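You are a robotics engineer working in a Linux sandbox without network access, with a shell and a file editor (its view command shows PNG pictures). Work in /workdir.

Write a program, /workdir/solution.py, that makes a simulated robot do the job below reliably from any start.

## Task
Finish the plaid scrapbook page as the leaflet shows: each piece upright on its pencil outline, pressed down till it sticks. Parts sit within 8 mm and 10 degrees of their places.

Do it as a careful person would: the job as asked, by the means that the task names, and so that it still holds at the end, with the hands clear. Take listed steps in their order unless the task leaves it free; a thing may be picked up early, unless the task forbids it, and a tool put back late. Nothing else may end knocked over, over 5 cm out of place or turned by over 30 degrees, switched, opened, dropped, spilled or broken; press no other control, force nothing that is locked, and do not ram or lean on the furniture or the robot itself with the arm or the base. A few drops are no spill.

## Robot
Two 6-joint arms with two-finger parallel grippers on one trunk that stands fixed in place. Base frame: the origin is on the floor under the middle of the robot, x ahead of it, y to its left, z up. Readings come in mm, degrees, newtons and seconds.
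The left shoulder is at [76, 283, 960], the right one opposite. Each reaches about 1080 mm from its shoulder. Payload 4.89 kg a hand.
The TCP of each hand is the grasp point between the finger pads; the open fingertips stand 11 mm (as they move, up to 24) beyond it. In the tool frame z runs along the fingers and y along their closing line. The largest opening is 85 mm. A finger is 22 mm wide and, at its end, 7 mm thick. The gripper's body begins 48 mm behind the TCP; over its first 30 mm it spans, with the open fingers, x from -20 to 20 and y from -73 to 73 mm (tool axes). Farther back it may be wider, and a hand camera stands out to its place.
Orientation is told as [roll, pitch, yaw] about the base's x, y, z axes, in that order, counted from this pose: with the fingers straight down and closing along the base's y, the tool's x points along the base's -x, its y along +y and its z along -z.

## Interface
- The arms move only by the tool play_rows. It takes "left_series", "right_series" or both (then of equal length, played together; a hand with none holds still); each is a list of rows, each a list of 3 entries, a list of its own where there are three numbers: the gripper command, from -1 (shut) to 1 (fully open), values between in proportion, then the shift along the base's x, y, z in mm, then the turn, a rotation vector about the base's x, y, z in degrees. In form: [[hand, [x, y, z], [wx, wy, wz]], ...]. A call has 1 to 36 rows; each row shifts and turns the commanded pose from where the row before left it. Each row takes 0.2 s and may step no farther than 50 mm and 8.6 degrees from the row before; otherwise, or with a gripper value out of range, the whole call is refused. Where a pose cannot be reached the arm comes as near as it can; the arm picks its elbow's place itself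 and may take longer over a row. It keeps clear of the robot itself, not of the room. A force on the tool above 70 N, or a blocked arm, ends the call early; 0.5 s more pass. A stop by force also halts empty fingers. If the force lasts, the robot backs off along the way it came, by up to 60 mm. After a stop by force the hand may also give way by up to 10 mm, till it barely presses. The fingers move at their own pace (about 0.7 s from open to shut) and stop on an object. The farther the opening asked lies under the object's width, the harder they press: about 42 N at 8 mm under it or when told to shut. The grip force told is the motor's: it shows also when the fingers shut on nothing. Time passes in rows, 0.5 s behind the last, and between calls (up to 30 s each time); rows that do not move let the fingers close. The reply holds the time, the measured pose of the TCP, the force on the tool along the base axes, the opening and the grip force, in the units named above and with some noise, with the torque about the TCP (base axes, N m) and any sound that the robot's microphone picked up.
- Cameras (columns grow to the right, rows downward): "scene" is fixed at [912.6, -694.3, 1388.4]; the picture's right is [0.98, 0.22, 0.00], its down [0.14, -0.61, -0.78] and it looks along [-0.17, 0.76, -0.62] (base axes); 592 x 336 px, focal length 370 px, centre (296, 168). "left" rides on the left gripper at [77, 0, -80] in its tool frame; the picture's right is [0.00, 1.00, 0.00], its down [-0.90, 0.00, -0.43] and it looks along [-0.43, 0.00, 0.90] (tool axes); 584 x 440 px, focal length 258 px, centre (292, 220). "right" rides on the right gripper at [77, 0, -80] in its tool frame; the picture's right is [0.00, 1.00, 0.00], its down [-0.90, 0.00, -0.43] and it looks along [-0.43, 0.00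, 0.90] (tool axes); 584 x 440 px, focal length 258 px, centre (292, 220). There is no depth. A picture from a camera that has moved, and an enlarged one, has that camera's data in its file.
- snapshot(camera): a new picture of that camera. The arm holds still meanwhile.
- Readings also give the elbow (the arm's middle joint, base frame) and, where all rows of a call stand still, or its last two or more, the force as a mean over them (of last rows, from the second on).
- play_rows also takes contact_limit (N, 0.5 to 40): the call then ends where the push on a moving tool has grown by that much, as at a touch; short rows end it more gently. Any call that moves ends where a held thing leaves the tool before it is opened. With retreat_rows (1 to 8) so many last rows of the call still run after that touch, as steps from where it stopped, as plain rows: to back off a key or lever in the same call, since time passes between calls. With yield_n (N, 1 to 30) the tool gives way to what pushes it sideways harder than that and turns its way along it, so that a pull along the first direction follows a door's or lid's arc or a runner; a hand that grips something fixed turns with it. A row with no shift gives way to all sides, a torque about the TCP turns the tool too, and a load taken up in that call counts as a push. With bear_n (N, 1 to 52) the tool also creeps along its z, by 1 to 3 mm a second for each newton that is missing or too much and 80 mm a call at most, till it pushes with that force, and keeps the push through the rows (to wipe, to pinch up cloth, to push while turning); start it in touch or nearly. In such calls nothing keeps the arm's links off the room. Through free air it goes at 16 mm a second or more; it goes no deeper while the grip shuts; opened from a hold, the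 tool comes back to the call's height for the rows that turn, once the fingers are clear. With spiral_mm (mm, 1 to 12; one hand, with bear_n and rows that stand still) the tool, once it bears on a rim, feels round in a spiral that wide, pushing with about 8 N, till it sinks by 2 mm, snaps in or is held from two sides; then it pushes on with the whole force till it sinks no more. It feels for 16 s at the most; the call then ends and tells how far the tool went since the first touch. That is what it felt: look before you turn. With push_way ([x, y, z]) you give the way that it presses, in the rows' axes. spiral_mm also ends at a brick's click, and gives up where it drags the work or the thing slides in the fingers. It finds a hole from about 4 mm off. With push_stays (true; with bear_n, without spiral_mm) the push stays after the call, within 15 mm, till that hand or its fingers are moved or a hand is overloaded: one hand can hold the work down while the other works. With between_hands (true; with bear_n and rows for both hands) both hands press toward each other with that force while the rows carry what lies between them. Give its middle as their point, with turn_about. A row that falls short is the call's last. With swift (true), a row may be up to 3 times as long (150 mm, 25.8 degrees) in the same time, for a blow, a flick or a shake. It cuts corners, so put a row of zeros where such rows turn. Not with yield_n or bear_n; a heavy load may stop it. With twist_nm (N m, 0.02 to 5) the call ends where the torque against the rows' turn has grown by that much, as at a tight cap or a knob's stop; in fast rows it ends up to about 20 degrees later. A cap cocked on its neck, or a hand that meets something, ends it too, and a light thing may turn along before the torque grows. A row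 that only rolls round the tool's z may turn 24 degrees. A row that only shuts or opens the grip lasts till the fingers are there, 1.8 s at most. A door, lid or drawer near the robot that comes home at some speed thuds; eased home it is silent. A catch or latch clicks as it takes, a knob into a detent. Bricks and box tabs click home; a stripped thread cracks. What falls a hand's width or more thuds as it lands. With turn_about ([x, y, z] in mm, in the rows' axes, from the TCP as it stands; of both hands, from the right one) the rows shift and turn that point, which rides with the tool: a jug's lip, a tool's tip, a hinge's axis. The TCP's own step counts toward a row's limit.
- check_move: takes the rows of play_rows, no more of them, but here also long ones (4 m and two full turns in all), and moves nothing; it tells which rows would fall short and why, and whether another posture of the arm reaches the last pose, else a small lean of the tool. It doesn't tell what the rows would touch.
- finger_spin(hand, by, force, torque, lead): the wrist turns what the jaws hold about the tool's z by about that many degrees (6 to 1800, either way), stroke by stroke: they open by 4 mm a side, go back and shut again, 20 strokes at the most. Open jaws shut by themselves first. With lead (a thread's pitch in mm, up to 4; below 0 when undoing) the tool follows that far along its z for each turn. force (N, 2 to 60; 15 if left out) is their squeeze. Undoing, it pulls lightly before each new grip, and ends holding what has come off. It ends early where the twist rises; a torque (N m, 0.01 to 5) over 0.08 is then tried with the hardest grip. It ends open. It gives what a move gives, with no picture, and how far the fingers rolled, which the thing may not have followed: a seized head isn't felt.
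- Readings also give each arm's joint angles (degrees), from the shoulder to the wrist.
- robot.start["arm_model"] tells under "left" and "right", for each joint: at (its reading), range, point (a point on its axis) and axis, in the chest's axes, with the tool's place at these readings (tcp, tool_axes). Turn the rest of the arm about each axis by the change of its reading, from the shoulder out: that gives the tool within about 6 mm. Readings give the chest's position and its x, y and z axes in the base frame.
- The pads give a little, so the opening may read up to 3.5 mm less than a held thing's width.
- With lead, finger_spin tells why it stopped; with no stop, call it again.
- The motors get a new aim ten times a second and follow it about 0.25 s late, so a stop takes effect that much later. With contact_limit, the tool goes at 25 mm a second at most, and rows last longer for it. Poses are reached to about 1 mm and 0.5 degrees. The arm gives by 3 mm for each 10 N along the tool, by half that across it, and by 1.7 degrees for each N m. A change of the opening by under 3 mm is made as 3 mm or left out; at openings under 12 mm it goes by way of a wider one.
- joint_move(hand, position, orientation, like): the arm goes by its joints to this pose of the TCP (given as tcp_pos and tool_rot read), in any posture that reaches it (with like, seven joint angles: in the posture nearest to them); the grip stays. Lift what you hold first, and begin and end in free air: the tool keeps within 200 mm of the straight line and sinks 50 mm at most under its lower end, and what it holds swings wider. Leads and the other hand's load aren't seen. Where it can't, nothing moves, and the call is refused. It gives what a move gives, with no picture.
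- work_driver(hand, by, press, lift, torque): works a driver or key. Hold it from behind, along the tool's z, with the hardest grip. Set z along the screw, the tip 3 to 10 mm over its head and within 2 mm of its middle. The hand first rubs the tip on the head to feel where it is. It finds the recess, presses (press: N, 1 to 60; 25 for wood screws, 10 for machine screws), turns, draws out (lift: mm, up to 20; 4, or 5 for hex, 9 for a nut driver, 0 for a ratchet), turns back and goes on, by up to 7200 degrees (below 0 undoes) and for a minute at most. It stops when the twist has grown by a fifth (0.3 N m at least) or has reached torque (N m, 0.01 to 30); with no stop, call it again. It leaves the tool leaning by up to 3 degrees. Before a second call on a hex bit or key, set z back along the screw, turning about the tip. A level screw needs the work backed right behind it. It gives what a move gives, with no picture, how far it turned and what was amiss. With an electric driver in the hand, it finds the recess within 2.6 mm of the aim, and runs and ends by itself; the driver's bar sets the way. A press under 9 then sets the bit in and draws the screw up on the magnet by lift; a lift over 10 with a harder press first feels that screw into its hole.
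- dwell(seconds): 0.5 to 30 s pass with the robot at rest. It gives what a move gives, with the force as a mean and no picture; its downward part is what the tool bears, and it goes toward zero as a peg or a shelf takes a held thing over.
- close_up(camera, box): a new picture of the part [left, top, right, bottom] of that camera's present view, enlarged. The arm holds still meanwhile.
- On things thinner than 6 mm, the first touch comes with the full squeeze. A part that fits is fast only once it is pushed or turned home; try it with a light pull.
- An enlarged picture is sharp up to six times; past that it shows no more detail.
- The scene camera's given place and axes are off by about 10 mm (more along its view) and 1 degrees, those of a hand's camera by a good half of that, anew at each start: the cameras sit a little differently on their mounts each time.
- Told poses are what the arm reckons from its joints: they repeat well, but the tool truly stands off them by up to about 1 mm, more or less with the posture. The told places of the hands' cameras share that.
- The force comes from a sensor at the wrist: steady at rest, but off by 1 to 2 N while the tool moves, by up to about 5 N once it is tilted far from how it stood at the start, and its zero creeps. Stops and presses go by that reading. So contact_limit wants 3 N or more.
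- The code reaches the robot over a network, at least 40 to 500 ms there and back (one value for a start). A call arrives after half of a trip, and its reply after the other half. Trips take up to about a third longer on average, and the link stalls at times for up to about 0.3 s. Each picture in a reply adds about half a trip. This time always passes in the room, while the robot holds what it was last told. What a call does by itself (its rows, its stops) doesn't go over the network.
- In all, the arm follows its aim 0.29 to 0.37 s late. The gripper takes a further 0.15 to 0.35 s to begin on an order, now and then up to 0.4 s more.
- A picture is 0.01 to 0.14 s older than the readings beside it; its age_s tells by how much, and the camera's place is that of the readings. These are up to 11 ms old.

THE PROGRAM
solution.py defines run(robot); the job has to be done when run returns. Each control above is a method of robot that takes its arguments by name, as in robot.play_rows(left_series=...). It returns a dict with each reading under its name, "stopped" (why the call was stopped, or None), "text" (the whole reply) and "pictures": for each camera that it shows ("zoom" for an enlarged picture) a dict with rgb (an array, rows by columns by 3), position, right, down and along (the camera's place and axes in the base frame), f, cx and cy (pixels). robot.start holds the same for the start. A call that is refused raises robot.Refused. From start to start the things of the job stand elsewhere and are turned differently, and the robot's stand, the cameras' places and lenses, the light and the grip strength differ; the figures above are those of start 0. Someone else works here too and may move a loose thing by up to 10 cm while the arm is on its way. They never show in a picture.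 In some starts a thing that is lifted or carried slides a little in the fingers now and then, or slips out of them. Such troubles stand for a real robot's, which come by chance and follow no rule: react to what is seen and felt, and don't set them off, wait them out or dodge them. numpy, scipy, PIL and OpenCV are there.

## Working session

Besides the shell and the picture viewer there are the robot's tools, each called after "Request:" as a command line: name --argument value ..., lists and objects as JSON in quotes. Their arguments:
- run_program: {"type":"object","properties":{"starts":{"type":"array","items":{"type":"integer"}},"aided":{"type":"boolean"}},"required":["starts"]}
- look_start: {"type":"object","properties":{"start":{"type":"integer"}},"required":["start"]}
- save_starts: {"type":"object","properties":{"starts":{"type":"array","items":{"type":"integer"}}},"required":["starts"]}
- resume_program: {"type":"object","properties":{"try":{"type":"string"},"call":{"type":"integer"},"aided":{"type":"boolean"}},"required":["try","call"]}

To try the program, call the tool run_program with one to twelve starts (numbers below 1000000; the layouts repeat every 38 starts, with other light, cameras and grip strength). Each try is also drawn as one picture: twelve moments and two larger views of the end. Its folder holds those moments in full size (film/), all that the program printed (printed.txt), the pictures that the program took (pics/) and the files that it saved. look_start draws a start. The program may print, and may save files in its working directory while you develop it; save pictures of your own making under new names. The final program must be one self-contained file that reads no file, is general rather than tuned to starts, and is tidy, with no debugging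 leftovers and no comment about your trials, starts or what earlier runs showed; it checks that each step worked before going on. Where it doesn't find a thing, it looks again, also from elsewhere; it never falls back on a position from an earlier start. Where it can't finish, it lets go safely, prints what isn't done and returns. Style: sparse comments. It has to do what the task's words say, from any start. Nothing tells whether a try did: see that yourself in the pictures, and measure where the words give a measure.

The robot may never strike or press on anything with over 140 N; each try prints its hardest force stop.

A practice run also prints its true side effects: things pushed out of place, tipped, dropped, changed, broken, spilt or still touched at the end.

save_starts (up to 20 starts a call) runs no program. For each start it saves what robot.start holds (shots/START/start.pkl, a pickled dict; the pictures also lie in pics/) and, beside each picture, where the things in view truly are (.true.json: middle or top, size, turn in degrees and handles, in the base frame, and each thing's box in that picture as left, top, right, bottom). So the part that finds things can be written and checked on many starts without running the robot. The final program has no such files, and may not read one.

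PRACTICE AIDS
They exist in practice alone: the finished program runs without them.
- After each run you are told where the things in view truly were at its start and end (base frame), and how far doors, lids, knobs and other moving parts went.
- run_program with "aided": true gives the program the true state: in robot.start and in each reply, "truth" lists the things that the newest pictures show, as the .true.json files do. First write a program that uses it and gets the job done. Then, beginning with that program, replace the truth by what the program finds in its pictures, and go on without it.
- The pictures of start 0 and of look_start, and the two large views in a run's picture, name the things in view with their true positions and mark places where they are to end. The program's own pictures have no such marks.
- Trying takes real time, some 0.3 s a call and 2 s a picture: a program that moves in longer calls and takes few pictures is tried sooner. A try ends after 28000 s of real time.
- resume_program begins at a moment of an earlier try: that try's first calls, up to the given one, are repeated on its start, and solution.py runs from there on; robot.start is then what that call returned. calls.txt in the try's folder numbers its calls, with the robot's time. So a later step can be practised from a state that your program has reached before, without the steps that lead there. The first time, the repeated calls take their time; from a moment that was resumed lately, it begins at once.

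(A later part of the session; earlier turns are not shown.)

```bash
cd /workdir; cat src/p3_do.py; cat dev/e23.py
```

```text
def attitude(roll, tilt, yaw):
    return Rotation.from_euler("xyz", [roll, tilt, yaw], degrees=True).as_matrix() * [-1, 1, -1]


def tip_drop(gap, roll, tilt):
    """How far the lowest corner of a fingertip lies below the TCP."""
    return abs(attitude(roll, tilt, 0)[2]) @ [9.7, gap / 2 + 5, tip_length(gap)]


def pinch(piece, grasp, above=0):
    """The stance that pinches a piece, or one that far above it."""
    turn = frame(piece) * Rotation.from_euler("ZX", [grasp.closing + 90 + grasp.flip, grasp.askew], degrees=True)
    back = (tip_length(grasp.width) - 10) * np.sin(np.radians(grasp.tilt))
    height = tip_drop(grasp.width, 0, grasp.tilt) - grasp.depth + above
    place = on_face(piece, np.array(grasp[:2])) + turn.apply([back, 0, height])
    return np.r_[place, (turn * Rotation.from_euler("y", grasp.tilt, degrees=True)).as_euler("xyz", degrees=True)]


def variants(piece, x, y, closing, width, flip, tilt):
    """A grasp, shallower ones, and ones more upright than a leaning piece, each with its risk."""
    slope = np.dot(piece.lean, spin(piece.pose[2] + closing + 90 + flip)[:, 0])
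    for askew, bite in product((0, -slope / 2, -slope) if abs(slope) > 3 else (0,), BITES):
        cos, sin = abs(spin(askew)[0])
        grasp = Grasp(x, y, closing, width * cos + THICKNESS * sin, flip, tilt, bite + width / 2 * sin, askew)
        yield abs(askew) + (30 if askew else 70) * (BITES[0] - bite), grasp


def upright(xy, z, yaw):
    return np.r_[xy, z, 0, 0, yaw]


def behind_camera(camera, tilt, yaw):
    return np.r_[camera - attitude(0, tilt, yaw) @ CAMERA, 0, tilt, yaw]


def drawn_back(stance, by):
    return stance - np.r_[attitude(*stance[3:])[:, 2] * by, 0, 0, 0]


def at_height(stance, z):
    return np.r_[stance[:2], z, stance[3:]]


def finger_room(stance, width, obstacles):
    """The free space beside the closed fingers; less than none if they would stand on something."""
    sides = np.outer([-1, 1], [width / 2 + 2, width / 2 + 7]).ravel()
    tip = tip_length(width)
    fingers = [*product((-9.7, -5, 0, 5, 9.7), sides, [tip]), *product((-11, 11), sides, (tip - 2, tip - 6, tip - 11))]
    points = stance[:3] + fingers @ attitude(*stance[3:]).T
    return min([clearance(points[points[:, 2] < top + .5, :2], polygon) for polygon, top in obstacles] + [20])


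def cheapest_way(places, tolls):
    """The corners of the cheapest way from the first place to the second, by short hops between places."""
    lengths = cdist(places, places)
    costs = np.where(lengths < 28, lengths * (tolls + tolls[:, None]), 0)
    following = dijkstra(costs, indices=1, return_predecessors=True)[1]
    way = [0]
    while following[way[-1]] >= 0:
        way.append(following[way[-1]])
    return cv2.approxPolyDP(np.float32(places[way]), 5, False)[1:-1, 0]


class Hand:
    def __init__(self, robot, name):
        self.robot, self.name, self.side = robot, name, 1 if name == "left" else -1
        self.mount, self.floor, self.opening, self.page_pattern = np.zeros(6), 750, 85, None
        self.shoulder = np.array([60, 420 * self.side, 960])
        self.read(robot.start)

    def read(self, reply):
        self.tcp, self.angles, self.force, self.gap, self.squeeze = (
            np.array(reply[f"{self.name}_{key}"], float)
            for key in ("tcp_pos", "tool_rot", "wrist_force", "finger_gap", "grip_force"))

    @property
    def stance(self):
        return np.r_[self.tcp - [0, 0, self.floor], self.angles]

    @property
    def tips(self):
        return self.stance[2] - tip_drop(self.gap, *self.angles[:2])

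    @property
    def holds(self):
        return self.opening > 0 and self.gap > self.opening + 1.5 and self.squeeze > 2

    def heading(self, xy):
        x, y = xy - self.shoulder[:2]
        return np.degrees(np.arctan2(y, x) + self.side * 134 / np.hypot(x, y))

    def posture(self, stance):
        """Reach to spare, angle of the last joint, and the place of the forearm's end."""
        tool = attitude(*stance[3:])
        wrist = stance[:3] + [0, 0, self.floor] - 242.2 * tool[:, 2]
        across = np.r_[spin(self.heading(wrist[:2]))[:, 1], 0]
        link = np.cross(tool[:, 2], across)
        link /= np.linalg.norm(link)
        end = wrist - 100 * link + 134 * self.side * across
        roll = np.degrees(np.arctan2(tool[:, 1] @ link, -tool[:, 0] @ link))
        return 817 - np.linalg.norm(end - self.shoulder), roll, end - [0, 0, self.floor]

    def within_reach(self, stance, spare):
        for _ in range(100):
            if self.posture(stance)[0] >= spare:
                break
            stance = stance - np.r_[4 * spin(self.heading(stance[:2]))[:, 0], 0, 0, 0, 0]
        return stance

    def play(self, rows, **options):
        command = float(np.clip(self.opening / 42.5 - 1, -1, 1))
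        series = [[command, row[:3].tolist(), row[3:].tolist()] for row in rows]
        reply = self.robot.play_rows(**{self.name + "_series": series}, **options)
        self.read(reply)
        log("STOP", reply["stopped"]) if reply["stopped"] and "as much as was asked" not in reply["stopped"] else 0
        return reply["stopped"]

    def route(self, stances, steps):
        """The way through the stances, in steps, as straight as the reach allows."""
        corners = np.array([self.stance, *stances])
        for corner in corners:
            ahead = self.heading(corner[:2])
            corner[5] = ahead + wrap(corner[5] - ahead)
        path = [corners[0]]
        for goal, step in zip(corners[1:], np.broadcast_to(steps, len(stances))):
            change = goal - path[-1]
            count = max(np.linalg.norm(change[:3]) / step, np.linalg.norm(change[3:]) / 8, 1)
            between = np.linspace(path[-1], goal, int(np.ceil(count)) + 1)[1:-1]
            path += [self.within_reach(stance, 2) for stance in between] + [goal]
        return path

    def travel(self, stances, steps, rest=0, **options):
        """Go through the stances; tells why it was stopped, if it was."""
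        path = self.route(stances, steps)
        path = np.array(path + path[-1:] * rest)
        turns = Rotation.from_euler("xyz", path[:, 3:], degrees=True)
        shifts, turns = np.diff(path[:, :3], axis=0), (turns[1:] * turns[:-1].inv()).as_rotvec(degrees=True)
        parts = 1 + np.int32(np.maximum(np.linalg.norm(shifts, axis=1) / 49, np.linalg.norm(turns, axis=1) / 8.5))
        rows = np.repeat(np.c_[shifts, turns] / parts[:, None], parts, 0)
        for first in range(0, len(rows), 36):
            stopped = self.play(rows[first:first + 36], **options)
            if stopped:
                return stopped

    def move(self, *stances, steps=45, rest=1):
        held = self.holds
        for _ in range(2):
            stopped = self.travel(stances, steps, rest)
            if held and not self.holds:
                raise Trouble("it slipped out of the fingers")
            miss = self.stance - stances[-1]
            if np.linalg.norm(miss[:3]) < 3.5 and abs(wrap(miss[3:])).max() < 2:
                return
            log("MISS", miss, self.posture(self.stance)[:2], self.posture(stances[-1])[:2], self.force)
            if np.linalg.norm(self.force) > 8 or "force" in (stopped or ""):
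                break
            stances, steps = stances[-1:], np.min(steps)
        raise Trouble(f"the {self.name} hand didn't get where it was sent")

    def lower(self, z, step=1.3):
        """Go down to a height; tells whether something was touched first."""
        return bool(self.travel([at_height(self.stance, z)], step, contact_limit=3))

    def rise(self, z=65):
        if self.stance[2] < z - 5:
            self.travel([at_height(self.stance, z)], 15)

    def set_fingers(self, opening):
        self.opening = opening
        self.play(np.zeros((2, 6)))

    def look(self):
        picture = self.robot.snapshot(camera=self.name)["pictures"][self.name]
        log("look", keep(self, picture))
        return View(picture, self.tcp, attitude(*self.angles), self.gap, self.mount, self.floor)

    def look_from(self, camera, yaw, tilt=0):
        """A picture from a place, or from as near to it as the arm gets."""
        ahead = self.heading(camera[:2])
        stance = behind_camera(camera, tilt, ahead + np.clip(wrap(yaw - ahead), -160, 160))
        if not self.holds:
            self.opening = 85
        self.move(self.within_reach(stance, 15), rest=2)
        return self.look()

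    def let_go(self):
        """Set down whatever is held, and rise."""
        if self.holds:
            self.lower(tip_drop(self.gap, *self.angles[:2]) - 10, 2)
            self.set_fingers(self.gap + 5)
        self.rise()

    def park(self):
        self.rise()
        self.travel([upright([400, 330 * self.side], 1100 - self.floor, 0)], 45)


class Job:
    def __init__(self, robot):
        self.left, self.right = self.hands = Hand(robot, "left"), Hand(robot, "right")
        self.hand, self.page, self.misses = self.left, None, 0
        self.loose, self.homes, self.stuck, self.loosened = [], [], [], set()

    def use(self, hand):
        if hand is not self.hand:
            self.hand.park()
            self.hand = hand
        return hand

    def target(self, slot):
        return Piece(slot[0], compose(self.page, slot[1:]), ON_PAGE)

    def laid(self):
        return [self.target(slot) for slot in self.stuck]

    def sits(self, slot, piece, mm, degrees):
        x, y, turn = relative(self.target(slot).pose, piece.pose)
        return np.hypot(x, y) < mm and abs(wrap(turn, symmetry(piece.kind))) < degrees

    def at_home(self, piece):
        return piece.top == ON_BLOCK and any(apart(piece, home) < 6 for home in self.homes)

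    def obstacles(self, but):
        """All that lies on the table, as (polygon, height), but for one piece."""
        pieces = [on_face(piece, outline(piece.kind)) for piece in self.loose + self.laid() if piece is not but]
        page = box(-HALF_PAGE, -HALF_PAGE, HALF_PAGE, HALF_PAGE)
        return ([(corners[:, :2], corners[:, 2].max()) for corners in pieces]
                + [(block_under(home), ON_BLOCK - THICKNESS) for home in self.homes]
                + [(placed(self.page, page), 0), (placed(self.page, 10 * page), MAT)])

    def over_page(self, x, y, z, turn, tilt=0):
        camera = compose(self.page, [x, y, turn])
        return self.hand.look_from(np.r_[camera[:2], z], camera[2], tilt)

    def set_up(self):
        """Find the page and fit both hands' cameras to it, looking from elsewhere if need be."""
        for x, y, yaw in (600, -40, 0), (600, -250, 0), (560, 120, 0), (450, -100, 45), (640, -150, -60):
            try:
                hand = self.use(self.right)
                view = hand.look_from(np.array([x, y, 1280 - hand.floor]), yaw)
                page, z = spot_page(view)
                self.page, floor, _ = fit_page([view], page, hand.floor + z, hand.mount, (30, .01, .01), (12, 5))
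                for hand in self.right, self.left:
                    hand.floor = floor
                    self.calibrate(self.use(hand))
                return
            except Trouble as trouble:
                print("looking for the page:", trouble)
        raise Trouble("the page wasn't found")

    def calibrate(self, hand):
        self.page[2] = wrap(self.page[2] + 45, 90) - 45
        views = [self.over_page(*place) for place in (
            (0, 0, 300, 0, 20), (0, 70, 250, -90), (-100, -100, 150, -90), (-100, -110, 150, 90),
            (90, -60, 240, 90), (-90, 40, 240, 90), (20, 0, 340, 180))]
        page, hand.floor, mount = fit_page(views, self.page, hand.floor, np.zeros(6), (30, 8, 1), (20, 6, 2.5))
        self.page = upright_page(views, page)
        hand.floor += self.feel_page(hand)
        self.page, _, hand.mount = fit_page(views, self.page, hand.floor, mount, (.01, 8, 1), (2.5,))
        hand.page_pattern = page_pattern(views, self.page, 1.5)

    def feel_page(self, hand):
        hand.opening = 0
        for x, y in (0, 0), (0, -70), (-60, 30):
            above = upright(placed(self.page, np.array([x, y])), 70, hand.angles[2])
            hand.move(above, at_height(above, tip_length(0) + 9), steps=(45, 15))
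            touched = hand.lower(tip_length(0) - 6)
            height = hand.tips
            hand.rise()
            if touched and abs(height) < 3.5:
                return height
        raise Trouble("the page wasn't felt where it was seen")

    def overview(self):
        """A picture of the whole page. Its pose is found afresh by its edges and checked by its plaid."""
        hand = self.hand
        for x, y, z in (0, -20, 320), (0, -90, 430), (-60, 20, 380):
            view = self.over_page(x, y, z, 90, 15)
            spotted, _ = spot_page(view, [0])
            spotted[2] = self.page[2] + wrap(spotted[2] - self.page[2], 90)
            for guess in self.page, spotted:
                with suppress(Trouble):
                    page = fit_page([view], guess, hand.floor, hand.mount, (.01, .01, .01), (10, 3))[0]
                    if hand.page_pattern.score(view, Piece("page", page, 0)) > FAINT_MATCH:
                        self.page = page
                        return view
        raise Trouble("the page wasn't found")

    def track_page(self, view, piece, leeway):
        """Follow the loose page by its plaid. That repeats, so only a small shift can be trusted."""
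        for other in self.laid() + [piece]:
            view.hide(footprint(other), other.top)
        page = self.hand.page_pattern.fit([view], Piece("page", self.page, 0))
        log("page", page.score, relative(self.page, page.pose))
        followed = page.score > FAIR_MATCH and abs(relative(self.page, page.pose)).max() < leeway
        if followed:
            self.page = page.pose
        return followed

    def missing(self):
        return COUNTS - Counter(piece.kind for piece in self.loose + self.laid())

    def beneath(self, piece):
        """The known pieces that the middle of this one lies over."""
        return [other for other in self.loose + self.laid() if clearance([piece.pose[:2]], footprint(other)) < 0]

    def sightings(self, x, y, z, grounds):
        """What looks like a missing piece, likeliest first, as each hand sees its side of the table."""
        found = []
        for hand in sorted(self.hands, key=lambda hand: hand is not self.hand):
            view = self.over_page(-self.use(hand).side * x, y, z, 90)
            for kind, on_mat in product(self.missing(), grounds):
                middle = Piece(kind, compose(self.page, [-hand.side * x, 0, 0]), ON_BLOCK)
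                found += matches(middle, view, (280, 240), 180, on_mat, 2.5, 3 + 2 * COUNTS[kind])
        return sorted(found, key=lambda piece: .2 * bool(self.beneath(piece)) - piece.score)

    def survey(self):
        """Find the pieces on the blocks where they wait."""
        for piece in self.sightings(*LOOKOUTS[0], grounds=(True,)):
            if piece.score > GOOD_MATCH and self.missing()[piece.kind] and not self.beneath(piece):
< truncated lines 323-406 >
...(pick)[1]) / 30
                            + max(0, -hand.side * pick[1]) / 12 + 6 * (hand is not self.hand)
                            + 25 * tried.count(grasp[:3]) + 12 * tried.count((hand, grasp.flip))
                            + 1000 * self.at_home(piece))
                    plans.append(Plan(cost, hand, piece, grasp, grasp.width + 2 * np.clip(room - 2, 2, 8), tight))
        return min(plans, key=lambda plan: plan.cost, default=None)

    def note(self, old, new):
        self.loose = [new if piece is old else piece for piece in self.loose]
        return new

    def approach(self, plan):
        """Hover over a piece and take a close look at it."""
        hand = self.use(plan.hand)
        hand.rise(45)
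        hand.opening = plan.opening
        hover = drawn_back(pinch(plan.piece, plan.grasp, max(0, ON_BLOCK - plan.piece.top)), 40)
        hand.move(hover, rest=2)
        seen = best_match(plan.piece, hand.look(), 12, 15, grounds=(True, False))
        log(seen.kind, hand.name, tuple(plan.grasp), plan.opening, "seen", seen.score, relative(self.page, seen.pose), relative(plan.piece.pose, seen.pose))
        if (abs(relative(plan.piece.pose, seen.pose)) > 6).any():
            raise Trouble("it has been moved")
        return plan._replace(piece=self.note(plan.piece, seen))

    def pick(self, plan):
        """Pinch a piece by its edges, a little deeper if the fingers have just missed."""
        hand, piece, grasp = plan.hand, plan.piece, plan.grasp
        stance = pinch(piece, grasp, -.5 * min(self.misses, 2))
        hand.move(pinch(piece, grasp, grasp.depth + 6), steps=10)
        for _ in range(2):
            touched = hand.travel([stance], 2, contact_limit=3)
            short = hand.stance[2] - stance[2]
            if touched or short < .5:
                break
        if touched and short > 1.5:
            raise Trouble("a finger met something")
        hand.set_fingers(grasp.width - 5)
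        log("grip", hand.gap, hand.squeeze, "low", stance[2] - hand.stance[2], hand.force, _)
        if not hand.holds or abs(hand.gap - grasp.width) > 3.5:
            self.misses += 1
            hand.set_fingers(plan.opening)
            raise Trouble("the fingers missed it")
        self.misses = 0

    def peel(self, plan):
        """Tip a piece off what it may have stuck to, toward the middle of the page."""
        piece, grasp = plan.piece, plan.grasp
        downhill = spin(piece.pose[2] + grasp.closing)[:, 0]
        downhill *= np.copysign(1, downhill @ (self.page - piece.pose)[:2])
        lift = 1 + (grasp.width / 2 + 7) * np.sin(np.radians(PEEL))
        tipped = piece._replace(top=piece.top + lift, lean=piece.lean + PEEL * spin(90) @ downhill)
        plan.hand.move(pinch(tipped, grasp), steps=2)

    def way_round(self, piece, target, goal):
        """Stances that take a piece round the others rather than over them, where there is room."""
        ends = np.array([relative(self.page, end.pose)[:2] for end in (piece, target)])
        places = grid(np.ptp(ends[:, 0]) / 2 + 70, 125, 12).reshape(-1, 2) + [ends[:, 0].mean(), 0]
        places = np.vstack([ends, places])

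        def stance(place):
            return goal + np.r_[placed(self.page, place) - target.pose[:2], 0, 0, 0, 0]

        tolls = np.array([1. if self.spare_reach(self.hand, stance(place)) > 5 else 1000 for place in places])
        others = [(other, 2) for other in self.loose if other is not piece] + [(other, 1) for other in self.laid()]
        for other, weight in others:
            corners = (footprint(other) - self.page[:2]) @ spin(self.page[2])
            gaps = np.maximum(corners.min(0) - places, places - corners.max(0)) - outline(piece.kind).max(0)
            tolls += weight * np.clip(10 - gaps.max(1), 0, 10)
        return [stance(place) for place in cheapest_way(places, tolls)]

    def carry(self, goal, way=()):
        hand = self.hand
        level = max(hand.stance[2] + 14, tip_drop(hand.gap, *goal[3:5]) + CARRY)
        aloft = [at_height(stance, level) for stance in (hand.stance, *way, goal)]
        hand.move(*aloft, goal, steps=[5] + [30] * (len(way) + 1) + [7], rest=2)

    def line_up(self, slot, plan, way):
        """Carry the piece until a look shows it just over its outline."""
        hand, grasp, leeway = plan.hand, plan.grasp, 3
        seat = pinch(self.target(slot), grasp)
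        in_hand = relative(self.target(slot).pose, seat[[0, 1, 5]])

        def aim(tips):
            x, y, yaw = compose(self.target(slot).pose, in_hand)
            return np.r_[x, y, tip_drop(grasp.width, *seat[3:5]) + tips, seat[3:5], yaw]

        for _ in range(4):
            self.carry(aim(HOVER), way)
            view, way = hand.look(), ()
            expected = self.target(slot)._replace(top=ON_PAGE + hand.stance[2] - seat[2])
            held = best_match(expected, view, 15, 30, WEAK_MATCH)
            in_hand = relative(held.pose, hand.stance[[0, 1, 5]])
            if not self.track_page(view, held, leeway):
                hand.rise()
                self.overview()
                leeway = 8
            elif self.sits(slot, held, 6, 6):
                log("held", held.score, relative(self.target(slot).pose, held.pose))
                return hand.move(aim(ON_PAGE + 1.3))
            log("again", held.score, relative(self.target(slot).pose, held.pose))
        raise Trouble("it couldn't be lined up")

    def lay(self, slot, plan):
        """Take a piece to its outline and set it down; tells how it lies then."""
        hand, piece, target = plan.hand, plan.piece, self.target(slot)
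        fallen = not self.at_home(piece)
        way = [] if fallen else self.way_round(piece, target, pinch(target, plan.grasp))
        self.pick(plan)
        source = hand.stance
        try:
            if fallen:
                self.loosened |= {slot for slot in self.stuck if may_touch(piece, self.target(slot))}
                self.peel(plan)
            self.line_up(slot, plan, way)
        except Trouble:
            if hand.holds:
                self.carry(at_height(source, source[2] + 5))
            raise
        # With no room beside the outline, the fingertips stay above the neighbours.
        if not plan.tight:
            hand.lower(hand.stance[2] - HOVER, 1.5)
        log("down", hand.tips, hand.force, plan.tight)
        hand.set_fingers(hand.gap + 4)
        hand.move(*(at_height(hand.stance, hand.stance[2] + up) for up in (6, 35)), steps=(3, 15), rest=2)
        view = hand.look()
        lying = best_match(self.target(slot), view, 15, 30)
        if not self.track_page(view, lying, 8):
            raise Trouble("the page has moved")
        log("lying", lying.score, relative(self.target(slot).pose, lying.pose))
        if not self.sits(slot, lying, 5, 6):
            raise Trouble("it lies off its outline")
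        return self.note(piece, lying)

    def press(self, piece):
        """Press with the shut fingers, giving way sideways so as not to push the page along."""
        hand = self.hand
        hand.set_fingers(0)
        above = upright(piece.pose[:2], hand.stance[2], hand.angles[2])
        hand.move(above, at_height(above, tip_length(0) + ON_PAGE + 2), steps=(30, 9))
        for _ in range(2):
            hand.play(np.zeros((6, 6)), bear_n=PRESS_FORCE, yield_n=1)
            log("press", hand.force, hand.tips)
            if hand.force[2] > .75 * PRESS_FORCE and abs(hand.tips - ON_PAGE) < 2:
                return hand.rise()
        raise Trouble("it wasn't pressed flat")

    def attach(self, slot):
        """Get a piece onto its outline and press it down; tells whether that went without a hitch."""
        tried = []
        for attempt in range(ATTEMPTS):
            try:
                if attempt:
                    self.find_again(slot[0])
                plan = self.plan(slot, tried)
                if plan is None:
                    raise Trouble("it wasn't found where a hand can take it")
                tried += [plan.grasp[:3], (plan.hand, plan.grasp.flip)]
                plan = self.approach(plan)
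                piece = plan.piece
                if not (self.sits(slot, piece, 3, 4) and piece.top == ON_PAGE):
                    piece = self.lay(slot, plan)
                self.press(piece)
                self.loose = [other for other in self.loose if other is not piece]
                self.stuck.append(slot)
                return attempt == 0
            except Trouble as trouble:
                print(f"{slot[0]}: {trouble}")
                log("TROUBLE", slot[0], trouble)
                self.hand.let_go()
        raise Trouble(f"the {slot[0]} couldn't be put in place")

    def review(self):
        """Look at the page and strike off the pieces that don't sit on their outlines."""
        doubtful = list(self.stuck)
        view = self.overview()
        for place in (), (-70, 0, 220, 90, 15), (70, 0, 220, 90, 15):
            if doubtful and place:
                view = self.over_page(*place)
            for slot in list(doubtful):
                found = matches(self.target(slot), view, (10, 10), 15, False, 1.5, 2)
                log("review", slot[0], [(round(p.score, 2), relative(self.target(slot).pose, p.pose)) for p in found[:1]])
                if any(piece.score > FAIR_MATCH and self.sits(slot, piece, 6.5, 8) for piece in found):
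                    doubtful.remove(slot)
        self.stuck = [slot for slot in self.stuck if slot not in doubtful]

    def press_again(self):
        """Press the pieces that a fallen one may have pulled loose as it was lifted."""
        for slot in [slot for slot in self.stuck if slot in self.loosened]:
            try:
                self.press(self.target(slot))
            except Trouble as trouble:
                print(f"{slot[0]}: {trouble}")
                self.stuck.remove(slot)
                self.hand.rise()
        self.loosened.clear()

    def next_slot(self):
        """Of the first unfinished step, the piece hardest to reach, while the fingers have most room."""
        for step in STEPS:
            plans = {slot: self.plan(slot, []) for slot in step if slot not in self.stuck}
            if plans:
                return max(plans, key=lambda slot: plans[slot].grasp.tilt if plans[slot] else 0)

    def make_page(self):
        self.set_up()
        self.survey()
        for _ in range(len(SLOTS) + 5):
            smooth = self.attach(self.next_slot())
            if not smooth or self.loosened or len(self.stuck) == len(SLOTS):
                self.review()
                self.press_again()
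            if len(self.stuck) == len(SLOTS):
                return


def run(robot):
    job = Job(robot)
    try:
        job.make_page()
    except (Trouble, robot.Refused) as trouble:
        print("stopping:", trouble)
    try:
        job.hand.let_go()
        job.hand.park()
    except robot.Refused as trouble:
        print("the hand couldn't be drawn back:", trouble)
    missing = [slot[0] for slot in SLOTS if slot not in job.stuck]
    print("Not done: " + ", ".join(missing) if missing else "All pieces are pressed down on their outlines.")


def run(robot):
    np.set_printoptions(suppress=True, precision=1, linewidth=200)
    job = Job(robot)
    job.set_up()
    job.survey()
    slots = STEPS[2][:2]
    for slot in slots:
        job.attach(slot)
    hand = job.hand
    rng = np.random.default_rng(int(robot.start["pictures"]["scene"]["rgb"].sum()) % 100000)
    out = open("out.txt", "w")
    count = Counter()
    where = {slot: np.array(slot[1:], float) for slot in slots}
    yaw = job.page[2] + 90

    def see(slot):
        view = hand.look()
        guess = Piece("bow", compose(job.page, where[slot]), ON_PAGE)
        try:
            piece = best_match(guess, view, 10, 20)
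        except Trouble:
            return None
        old = job.page.copy()
        if not job.track_page(view, piece, 8):
            job.overview()
            return see2(slot)
        where[slot] = relative(job.page, piece.pose)
        return where[slot].copy(), relative(old, job.page), piece.score

    def see2(slot):
        hand.opening = 0
        hand.move(upright(compose(job.page, where[slot])[:2], 90, yaw), rest=2)
        return see(slot)

    def up(*steps):
        return [np.r_[0, 0, float(d), 0, 0, 0] for d in steps]

    def press(slot, style):
        xy = compose(job.page, where[slot])[:2] + rng.uniform(-.7, .7, 2)
        roll = tilt = 0
        if style.startswith("corner"):
            roll, tilt = max(product((-9, 9), (-7, 7)), key=lambda a: hand.posture(np.r_[xy, 60, a, yaw])[0])
            tool = attitude(roll, tilt, yaw)
            corner = tool @ (np.array([9.7, 5, tip_length(0)]) * -np.sign(tool[2]))
            xy = xy - corner[:2]
        above = np.r_[xy, hand.stance[2], roll, tilt, yaw]
        hand.move(above, at_height(above, tip_drop(0, roll, tilt) + ON_PAGE + 2), steps=(30, 12))
        hand.play(np.zeros((6, 6)), bear_n=PRESS_FORCE, yield_n=1, **({"push_way": [0, 0, -1]} if roll else {}))
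        force = np.r_[hand.force, hand.tips]
        axis = attitude(*hand.angles)[:, 0]
        if style == "roll12":
            rows = [np.r_[0, 0, 2, 4 * axis]] * 3 + up(12, 12, 12, 18, 18, 0)
        elif style.endswith("slow"):
            rows = up(4, 3, 2, 2, 2, 2, 2, 2, 20, 20, 15, 0)
        else:
            rows = up(12, 12, 12, 18, 18, 0)
        hand.play(rows, turn_about=[0, 0, -24])
        return force

    hand.set_fingers(0)
    hand.rise(90)
    try:
        for i in range(96):
            slot, style, side = slots[i // 4 % 2], ("flatslow", "roll12", "corner", "cornerslow")[i % 4], (1, -1)[(i + i // 8) % 2]
            for k in range(6):
                force = press(slot, style)
                a = see(slot)
                count[style, "again" if k else "first"] += 1
                if a:
                    break
                count[style, "lifted again" if k else "lifted"] += 1
                print(i, style, "LIFTED", force, file=out, flush=True)
            if False:
                print(i, style, force, "page", a[1], round(a[2], 2), file=out, flush=True)
                continue
            pose = compose(job.page, where[slot])
            start, end = (upright(placed(pose, np.array([side * d, 3])), tip_length(0) + 2, yaw) for d in (31, 22))
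            hand.travel([at_height(start, 60), at_height(start, 36), start, start, end, end, start, at_height(start, 50), upright(pose[:2], 90, yaw)], [40, 15, 5, 5, 3, 3, 9, 15, 40], rest=1)
            b = see(slot)
            slid = np.hypot(*(b[0] - a[0])[:2]) if b else 99
            count[style, "nudged"] += 1
            count[style, "slid"] += int(slid > .7)
            print(i, style, force, "page", a[1], round(a[2], 2), "nudge: page", b and b[1], "slid", round(slid, 1), file=out, flush=True)
    finally:
        print({" ".join(k): v for k, v in sorted(count.items()) if k[1] != "first"})
```

```bash
cd /workdir; sed -n 318,410p src/p3_do.py; cat src/p0_head.py; cat src/p9_log.py
```

```text
    def survey(self):
        """Find the pieces on the blocks where they wait."""
        for piece in self.sightings(*LOOKOUTS[0], grounds=(True,)):
            if piece.score > GOOD_MATCH and self.missing()[piece.kind] and not self.beneath(piece):
                self.loose.append(piece)
        log("survey", "; ".join(f"{p.kind} {p.score:.2f} {relative(self.page, p.pose).round().astype(int)}" for p in self.loose))
        self.search()
        self.homes = [piece for piece in self.loose if piece.top == ON_BLOCK]

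    def search(self):
        """Look from more places for the missing pieces, and closely at all that could be one."""
        refuted = []
        for lookout in LOOKOUTS:
            if not self.missing():
                return
            limit = len(refuted) + 2
            for piece in self.sightings(*lookout, grounds=(True, False)):
                new = not any(other.kind == piece.kind and apart(piece, other) < 10
                              for other in self.loose + self.laid() + refuted)
                if new and piece.score > WEAK_MATCH and self.missing()[piece.kind] and len(refuted) < limit:
                    log("sighted", piece.kind, piece.score, relative(self.page, piece.pose))
                    try:
                        self.loose.append(self.measure(piece))
                    except Trouble:
                        refuted.append(piece)

    def look_at(self, piece, x, y):
        """A close picture of a piece from one side, turning the hand or keeping back if it lies far."""
        hand, height = self.hand, 165
        ahead = hand.heading(piece.pose[:2])
        for back, turn in product(range(0, 200, 25), (0, 60, -60, 110, -110, 150, -150)):
            offset, yaw = spin(ahead) @ [x - back, y], ahead + turn
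            camera = np.r_[piece.pose[:2] + offset, height]
            tilt = 15 + np.degrees(np.arctan2(offset @ spin(yaw)[:, 0], height))
            if self.spare_reach(hand, behind_camera(camera, tilt, yaw)) > 15:
                return hand.look_from(camera, yaw, tilt)
        raise Trouble("it lies out of reach")

    def measure(self, piece):
        """How a piece lies that may have fallen: flat, leaning or on top of another."""
        self.use(self.left if piece.pose[1] > self.page[1] else self.right)
        piece = piece_in_space(piece, [self.look_at(piece, x, y) for x, y in ((0, 70), (-80, 0), (0, -70))])
        log("measured", piece.kind, piece.score, piece.pose, piece.top, piece.lean)
        if piece.score < GOOD_MATCH or any(abs(piece.top - other.top) < 2.5 for other in self.beneath(piece)):
            raise Trouble("it is something else")
        level = min((ON_MAT, ON_PAGE, ON_BLOCK, ON_BLOCK + THICKNESS), key=lambda top: abs(top - piece.top))
        if np.hypot(*piece.lean) < 4 and abs(level - piece.top) < 1.8:
            return piece._replace(top=level, lean=(0, 0))
        lowest = on_face(piece, outline(piece.kind))[:, 2].min() - THICKNESS * frame(piece).as_matrix()[2, 2]
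        return piece._replace(top=piece.top + max(0, MAT - lowest))

    def find_again(self, kind):
        self.overview()
        self.loose = [piece for piece in self.loose if piece.kind != kind]
        self.search()

    def spare_reach(self, hand, stance):
        """Reach to spare, or less than none if the wrist can't turn so or comes near the leaflet."""
        spare, roll, forearm = hand.posture(stance)
        camera = stance[:3] + attitude(*stance[3:]) @ CAMERA
        behind = max(relative(self.page, point)[1] + size - .55 * point[2]
                     for point, size in ((forearm, 65), (camera, 35)))
        return spare if abs(roll) < 170 and behind < 215 and camera[2] > 55 else -1

    def grasps(self, piece, target):
        """The ways to pinch a piece, each with its awkwardness and the room here and at the outline."""
        obstacles = self.obstacles(piece)
        here, there = ([(polygon, top) for polygon, top in obstacles if clearance([place.pose[:2]], polygon) < 90]
                       for place in (piece, target))
        for (rank, grip), flip, tilt in product(enumerate(GRIPS[piece.kind]), (0, 180), (0, 15, 25, 35, 45)):
            for risk, grasp in sorted(variants(piece, *grip, flip, tilt)):
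                room = finger_room(pinch(piece, grasp), grasp.width, here)
                if room > 0:
                    tight = finger_room(pinch(target, grasp), grasp.width, there) < 4.5
                    yield grasp, risk + 6 * rank + tilt + 30 * max(0, 4 - room) + 20 * tight, room, tight
                if room > 3:
                    break

    def plan(self, slot, tried):
        """The easiest way to bring a fitting piece to its outline; the hand tilts to reach far."""
        target, plans = self.target(slot), []
        for piece in (piece for piece in self.loose if piece.kind == target.kind):
            for (grasp, awkward, room, tight), hand in product(self.grasps(piece, target), self.hands):
                pick, lay = pinch(piece, grasp), pinch(target, grasp)
                stances = pick, drawn_back(pick, 38), at_height(lay, 70), upright(target.pose[:2], 65, lay[5])
                spare = min(self.spare_reach(hand, stance) for stance in stances)
                if spare > 5:
                    cost = (awkward + max(0, 25 - spare) + abs(hand.posture(pick)[1]) / 30
                            + max(0, -hand.side * pick[1]) / 12 + 6 * (hand is not self.hand)
                            + 25 * tried.count(grasp[:3]) + 12 * tried.count((hand, grasp.flip))
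                            + 1000 * self.at_home(piece))
                    plans.append(Plan(cost, hand, piece, grasp, grasp.width + 2 * np.clip(room - 2, 2, 8), tight))
"""Finish the plaid scrapbook page: lay each piece on its pencil outline and press it down.

Lengths are in mm and angles in degrees. A pose is [x, y, angle] in the base frame;
a stance of a hand is [x, y, z, roll, tilt, yaw].
Heights count from the top of the page, as the hand in use has felt it.
"""
from collections import Counter, namedtuple
from contextlib import suppress
from functools import lru_cache
from itertools import product

import cv2
import numpy as np
from scipy.ndimage import gaussian_filter1d
from scipy.optimize import least_squares, minimize
from scipy.sparse.csgraph import dijkstra
from scipy.spatial.distance import cdist
from scipy.spatial.transform import Rotation

CAMERA = 77, 0, -80  # in the tool frame
HALF_PAGE, THICKNESS, MAT = 152.5, 5, -1.5
ON_MAT, ON_PAGE, ON_BLOCK = 3.5, 5, 10.5  # the top of a piece that lies there
BITES = 4, 3.2, 2.6, 2  # how far the fingers reach down an edge, clear of the sticky underside
CARRY, HOVER = 22, 9
PEEL = 8
PRESS_FORCE = 25
ATTEMPTS = 6
LOOKOUTS = (280, -60, 380), (60, -60, 300), (330, 30, 330), (300, -160, 450)  # from the middle of the page
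FAINT_MATCH, WEAK_MATCH, FAIR_MATCH, GOOD_MATCH = .2, .4, .5, .65
BLACK, MIX = 15, np.float32([[1, -1, 0], [.4, .4, -.8], [.25, .3, .15]])
UNMIX = np.linalg.inv(MIX)

# The leaflet's steps: each piece's outline as (x, y, angle) from the middle of the page.
STEPS = [
    [("tree snapshot", -113, 88, 5), ("wreath snapshot", -43, 80, -4)],
    [("bell", 120, 4, 0), ("striped ornament", 72, -55, 0), ("bauble", 22, 7.5, 0)],
    [("bow", 22, 59, 0), ("bow", 72, -4, 0), ("bow", 120, 51, 0)],
    [("banner", -77, 8, 0)],
    [("letter Y", -20, -38, 0), ("letter L", -57, -38, 0), ("letter U", -94, -38, 0), ("letter J", -131, -38, 0)],
    [("tag", -88, -106, 3), ("disc", 12, -115, 0), ("disc", 118, -115, 0)],
]
SLOTS = [slot for step in STEPS for slot in step]
COUNTS = Counter(slot[0] for slot in SLOTS)

# Where a piece can be pinched, best first: (x, y, direction of closing, width).
GRIPS = {
    "tree snapshot": [(0, y, 0, 57) for y in (8, -12, 0, 24, -26)],
    "wreath snapshot": [(0, y, 0, 57) for y in (10, -12, 0, 24, -26)],
    "bauble": [(0, 3, 0, 42), (0, 0, 90, 66), (0, 9, 0, 42), (0, -3, 0, 42)],
    "striped ornament": [(0, 1, 0, 42), (0, 12, 0, 42), (0, 0, 90, 66), (0, -10, 0, 41)],
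    "bell": [(0, -19, 0, 42), (0, 0, 90, 58)],
    "bow": [(0, 3, 0, 38), (0, 0, 90, 21)],
    "banner": [(x, 0, 90, 26) for x in (0, -25, 25, -45, 45)],
    "disc": [(0, 0, a, 34) for a in (0, 90, 45, 135, 22, 68, 112, 158)],
    "tag": [(x, 0, 90, 44) for x in (0, -18, 25, 12, -26)],
    **{"letter " + c: [(0, 0, 90, 38), (0, 0, 0, 29), (0, 12, 0, 29), (0, -12, 0, 29), (9, 0, 90, 38), (-9, 0, 90, 38)]
       for c in "JULY"},
}




def log(*things):
    np.set_printoptions(suppress=True, precision=1, linewidth=250, legacy="1.25")
    print("#", *[round(float(t), 2) if isinstance(t, (float, np.floating)) or getattr(t, "shape", 1) == () and not isinstance(t, bool) else t for t in things], file=LOG, flush=True)


def keep(hand, picture):
    import json
    KEPT.append(1)
    print(json.dumps(dict(n=len(KEPT), hand=hand.name, tcp=hand.tcp.tolist(), angles=hand.angles.tolist(), gap=float(hand.gap), mount=hand.mount.tolist(), floor=float(hand.floor))), file=LOOKS, flush=True)
    return len(KEPT)


LOG, LOOKS, KEPT = open("log.txt", "w"), open("looks.txt", "w"), []
```

```bash
cd /workdir; ls -d runs/068_*; for f in runs/068_*/out.txt; do awk -v f=$f '{ if ($NF+0>0.7 || /LIFTED/) print f, $0}' $f; done; head -12 $(ls runs/068_*/out.txt | head -1)
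```

```text
runs/068_start12
runs/068_start4
runs/068_start503
runs/068_start505
runs/068_start506
runs/068_start507
runs/068_start508
runs/068_start509
runs/068_start12/out.txt 4 flatslow [-0.8  1.  24.8  4.6] page [-0.2  0.1 -0. ] 0.95 nudge: page [0. 0. 0.] slid 3.0
runs/068_start12/out.txt 40 flatslow [-1.3  0.8 24.2  4.6] page [0.5 0.1 0. ] 0.95 nudge: page [-0.1 -0.  -0. ] slid 2.2
runs/068_start12/out.txt 52 flatslow [-1.9  0.5 25.3  4.6] page [0.  0.1 0. ] 0.96 nudge: page [ 0.1  0.2 -0. ] slid 2.3
runs/068_start12/out.txt 66 corner [-1.4 -0.7 23.3  3.8] page [0.  0.4 0. ] 0.95 nudge: page [-1.2  0.1  0.2] slid 1.3
runs/068_start12/out.txt 73 roll12 [-2.4  0.6 24.6  4.7] page [-0.8 -0.   0.1] 0.95 nudge: page [-0.9 -0.3  0.1] slid 1.9
runs/068_start12/out.txt 79 cornerslow [-0.6 -2.  23.5  3.8] page [-0.1  0.  -0. ] 0.96 nudge: page [-1.8 -0.3 -0.1] slid 1.3
runs/068_start12/out.txt 80 flatslow [-1.8  0.6 24.6  4.6] page [0.1 0.3 0. ] 0.95 nudge: page [ 0.1 -0.1 -0. ] slid 2.4
runs/068_start12/out.txt 93 roll12 [-1.1  1.3 23.5  4.5] page [-0.5 -0.  -0.1] 0.96 nudge: page [-1.3 -0.4 -0.1] slid 1.4
runs/068_start4/out.txt 4 flatslow [-0.2  0.9 23.   4.4] page [ 0.   0.1 -0.1] 0.95 nudge: page [-1.2  0.  -0. ] slid 1.0
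runs/068_start4/out.txt 60 flatslow [-1.4 -0.5 22.5  4.2] page [0.3 0.2 0. ] 0.95 nudge: page [ 0. -0. -0.] slid 2.4
runs/068_start503/out.txt 66 corner [-0.4 -1.7 23.9  3.7] page [-0. -0.  0.] 0.94 nudge: page [-0.8  0.3  0.1] slid 0.8
runs/068_start503/out.txt 68 flatslow [-1.1 -0.3 24.6  4.2] page [-0.5  0.  -0. ] 0.95 nudge: page [ 0.1 -0.3 -0.1] slid 2.9
runs/068_start503/out.txt 80 flatslow [-1.   1.7 24.9  4.3] page [-0.6 -0.6 -0. ] 0.94 nudge: page [-0.2  0.  -0.1] slid 2.7
runs/068_start505/out.txt 4 flatslow [-2.5  0.9 24.8  4.3] page [ 0.2  0.2 -0. ] 0.95 nudge: page [ 0.1 -0.2 -0. ] slid 1.7
runs/068_start505/out.txt 16 flatslow [-2.5  0.5 23.7  4.5] page [-0.2 -0.   0.1] 0.95 nudge: page [ 0.  0. -0.] slid 2.1
runs/068_start505/out.txt 32 flatslow [-1.3 -0.6 23.8  4.4] page [-0.3  0.3 -0. ] 0.95 nudge: page [ 0.3 -0.3  0. ] slid 1.8
runs/068_start505/out.txt 48 flatslow [-2.2  0.7 24.6  4.4] page [-0.3 -0.1  0. ] 0.95 nudge: page [ 0.1  0.2 -0. ] slid 2.6
runs/068_start505/out.txt 72 flatslow LIFTED [-2.   0.  23.9  4.5]
runs/068_start506/out.txt 40 flatslow [ 0.7 -0.7 22.7  4.4] page [-0.5 -0.3  0. ] 0.94 nudge: page [0.1 0.1 0.1] slid 2.7
runs/068_start506/out.txt 76 flatslow [-1.1 -0.9 24.2  4.2] page [ 0.1 -0.2  0. ] 0.94 nudge: page [-0.1 -0.1 -0. ] slid 3.0
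runs/068_start506/out.txt 80 flatslow [ 0.3 -0.7 23.7  4.2] page [-0.2  0.2 -0. ] 0.94 nudge: page [-0.7  0.1  0.1] slid 1.9
runs/068_start506/out.txt 84 flatslow [-2.2 -0.9 24.1  3.9] page [-1.  -0.2 -0.1] 0.94 nudge: page [-1.4 -0.1  0. ] slid 1.1
runs/068_start506/out.txt 93 roll12 [-0.4 -0.7 23.6  4.2] page [-1.5 -0.1 -0.2] 0.94 nudge: page [-1.3 -0.1 -0. ] slid 1.2
runs/068_start508/out.txt 8 flatslow [-2.   0.  23.6  4.4] page [ 0.1  0.2 -0. ] 0.96 nudge: page [-0.1 -0.2  0. ] slid 2.6
runs/068_start508/out.txt 20 flatslow [-1.6  0.6 23.3  4.6] page [0.2 0.1 0. ] 0.95 nudge: page [ 0.   0.2 -0. ] slid 2.6
runs/068_start508/out.txt 84 flatslow [-1.9  1.1 24.1  4.6] page [-0.1  0.1 -0. ] 0.96 nudge: page [ 0.3 -0.1  0. ] slid 2.6
runs/068_start509/out.txt 0 flatslow [-1.8  0.2 24.3  4.2] page [ 0.1 -0.2  0.1] 0.95 nudge: page [-0.2  0.2 -0. ] slid 2.7
runs/068_start509/out.txt 8 flatslow [-1.7  0.  24.9  4.2] page [0.1 0.  0. ] 0.95 nudge: page [-0.3  0.1 -0. ] slid 1.8
runs/068_start509/out.txt 12 flatslow LIFTED [-1.4  0.6 23.4  4.4]
runs/068_start509/out.txt 68 flatslow [-0.2  0.3 23.4  4.1] page [-0.1 -0.3  0. ] 0.96 nudge: page [0. 0. 0.] slid 2.3
0 flatslow [-0.5  0.4 25.   4.5] page [ 0.6  0.2 -0. ] 0.95 nudge: page [-2.8 -0.1  0.3] slid 0.1
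1 roll12 [-0.2 -0.4 23.4  4.7] page [-0.6 -0.1  0. ] 0.95 nudge: page [ 0.8 -0.1 -0.1] slid 0.1
2 corner [-0.2 -0.3 23.8  3.8] page [0.3 0.  0. ] 0.95 nudge: page [-2.8  0.1  0.4] slid 0.1
3 cornerslow [-0.8  0.1 23.6  3.9] page [ 0.1  0.  -0. ] 0.95 nudge: page [ 1.2 -0.2 -0.2] slid 0.1
4 flatslow [-0.8  1.  24.8  4.6] page [-0.2  0.1 -0. ] 0.95 nudge: page [0. 0. 0.] slid 3.0
5 roll12 [-0.7  0.3 24.   4.5] page [-0.6 -0.   0. ] 0.96 nudge: page [ 1.3  0.  -0. ] slid 0.1
6 corner [-0.8  0.7 25.   3.9] page [0.3 0.2 0. ] 0.96 nudge: page [-3.4 -0.6 -0. ] slid 0.2
7 cornerslow [-0.4 -0.4 23.3  4. ] page [0.2 0.6 0. ] 0.96 nudge: page [ 2.2 -0.2 -0. ] slid 0.0
8 flatslow [-1.5  0.5 23.3  4.5] page [-0.7 -0.6  0.1] 0.95 nudge: page [ 1.3 -0.1 -0.1] slid 0.1
9 roll12 [-1.5  0.9 23.5  4.6] page [-0.9 -0.4  0. ] 0.95 nudge: page [-1.9 -0.2  0.3] slid 0.1
10 corner [-1.2  0.  23.4  3.8] page [0.2 0.2 0. ] 0.95 nudge: page [ 1.4  0.1 -0.2] slid 0.1
11 cornerslow [-0.4 -0.4 23.8  3.8] page [ 0.2  0.  -0. ] 0.95 nudge: page [-3.5 -0.2  0.4] slid 0.2
```

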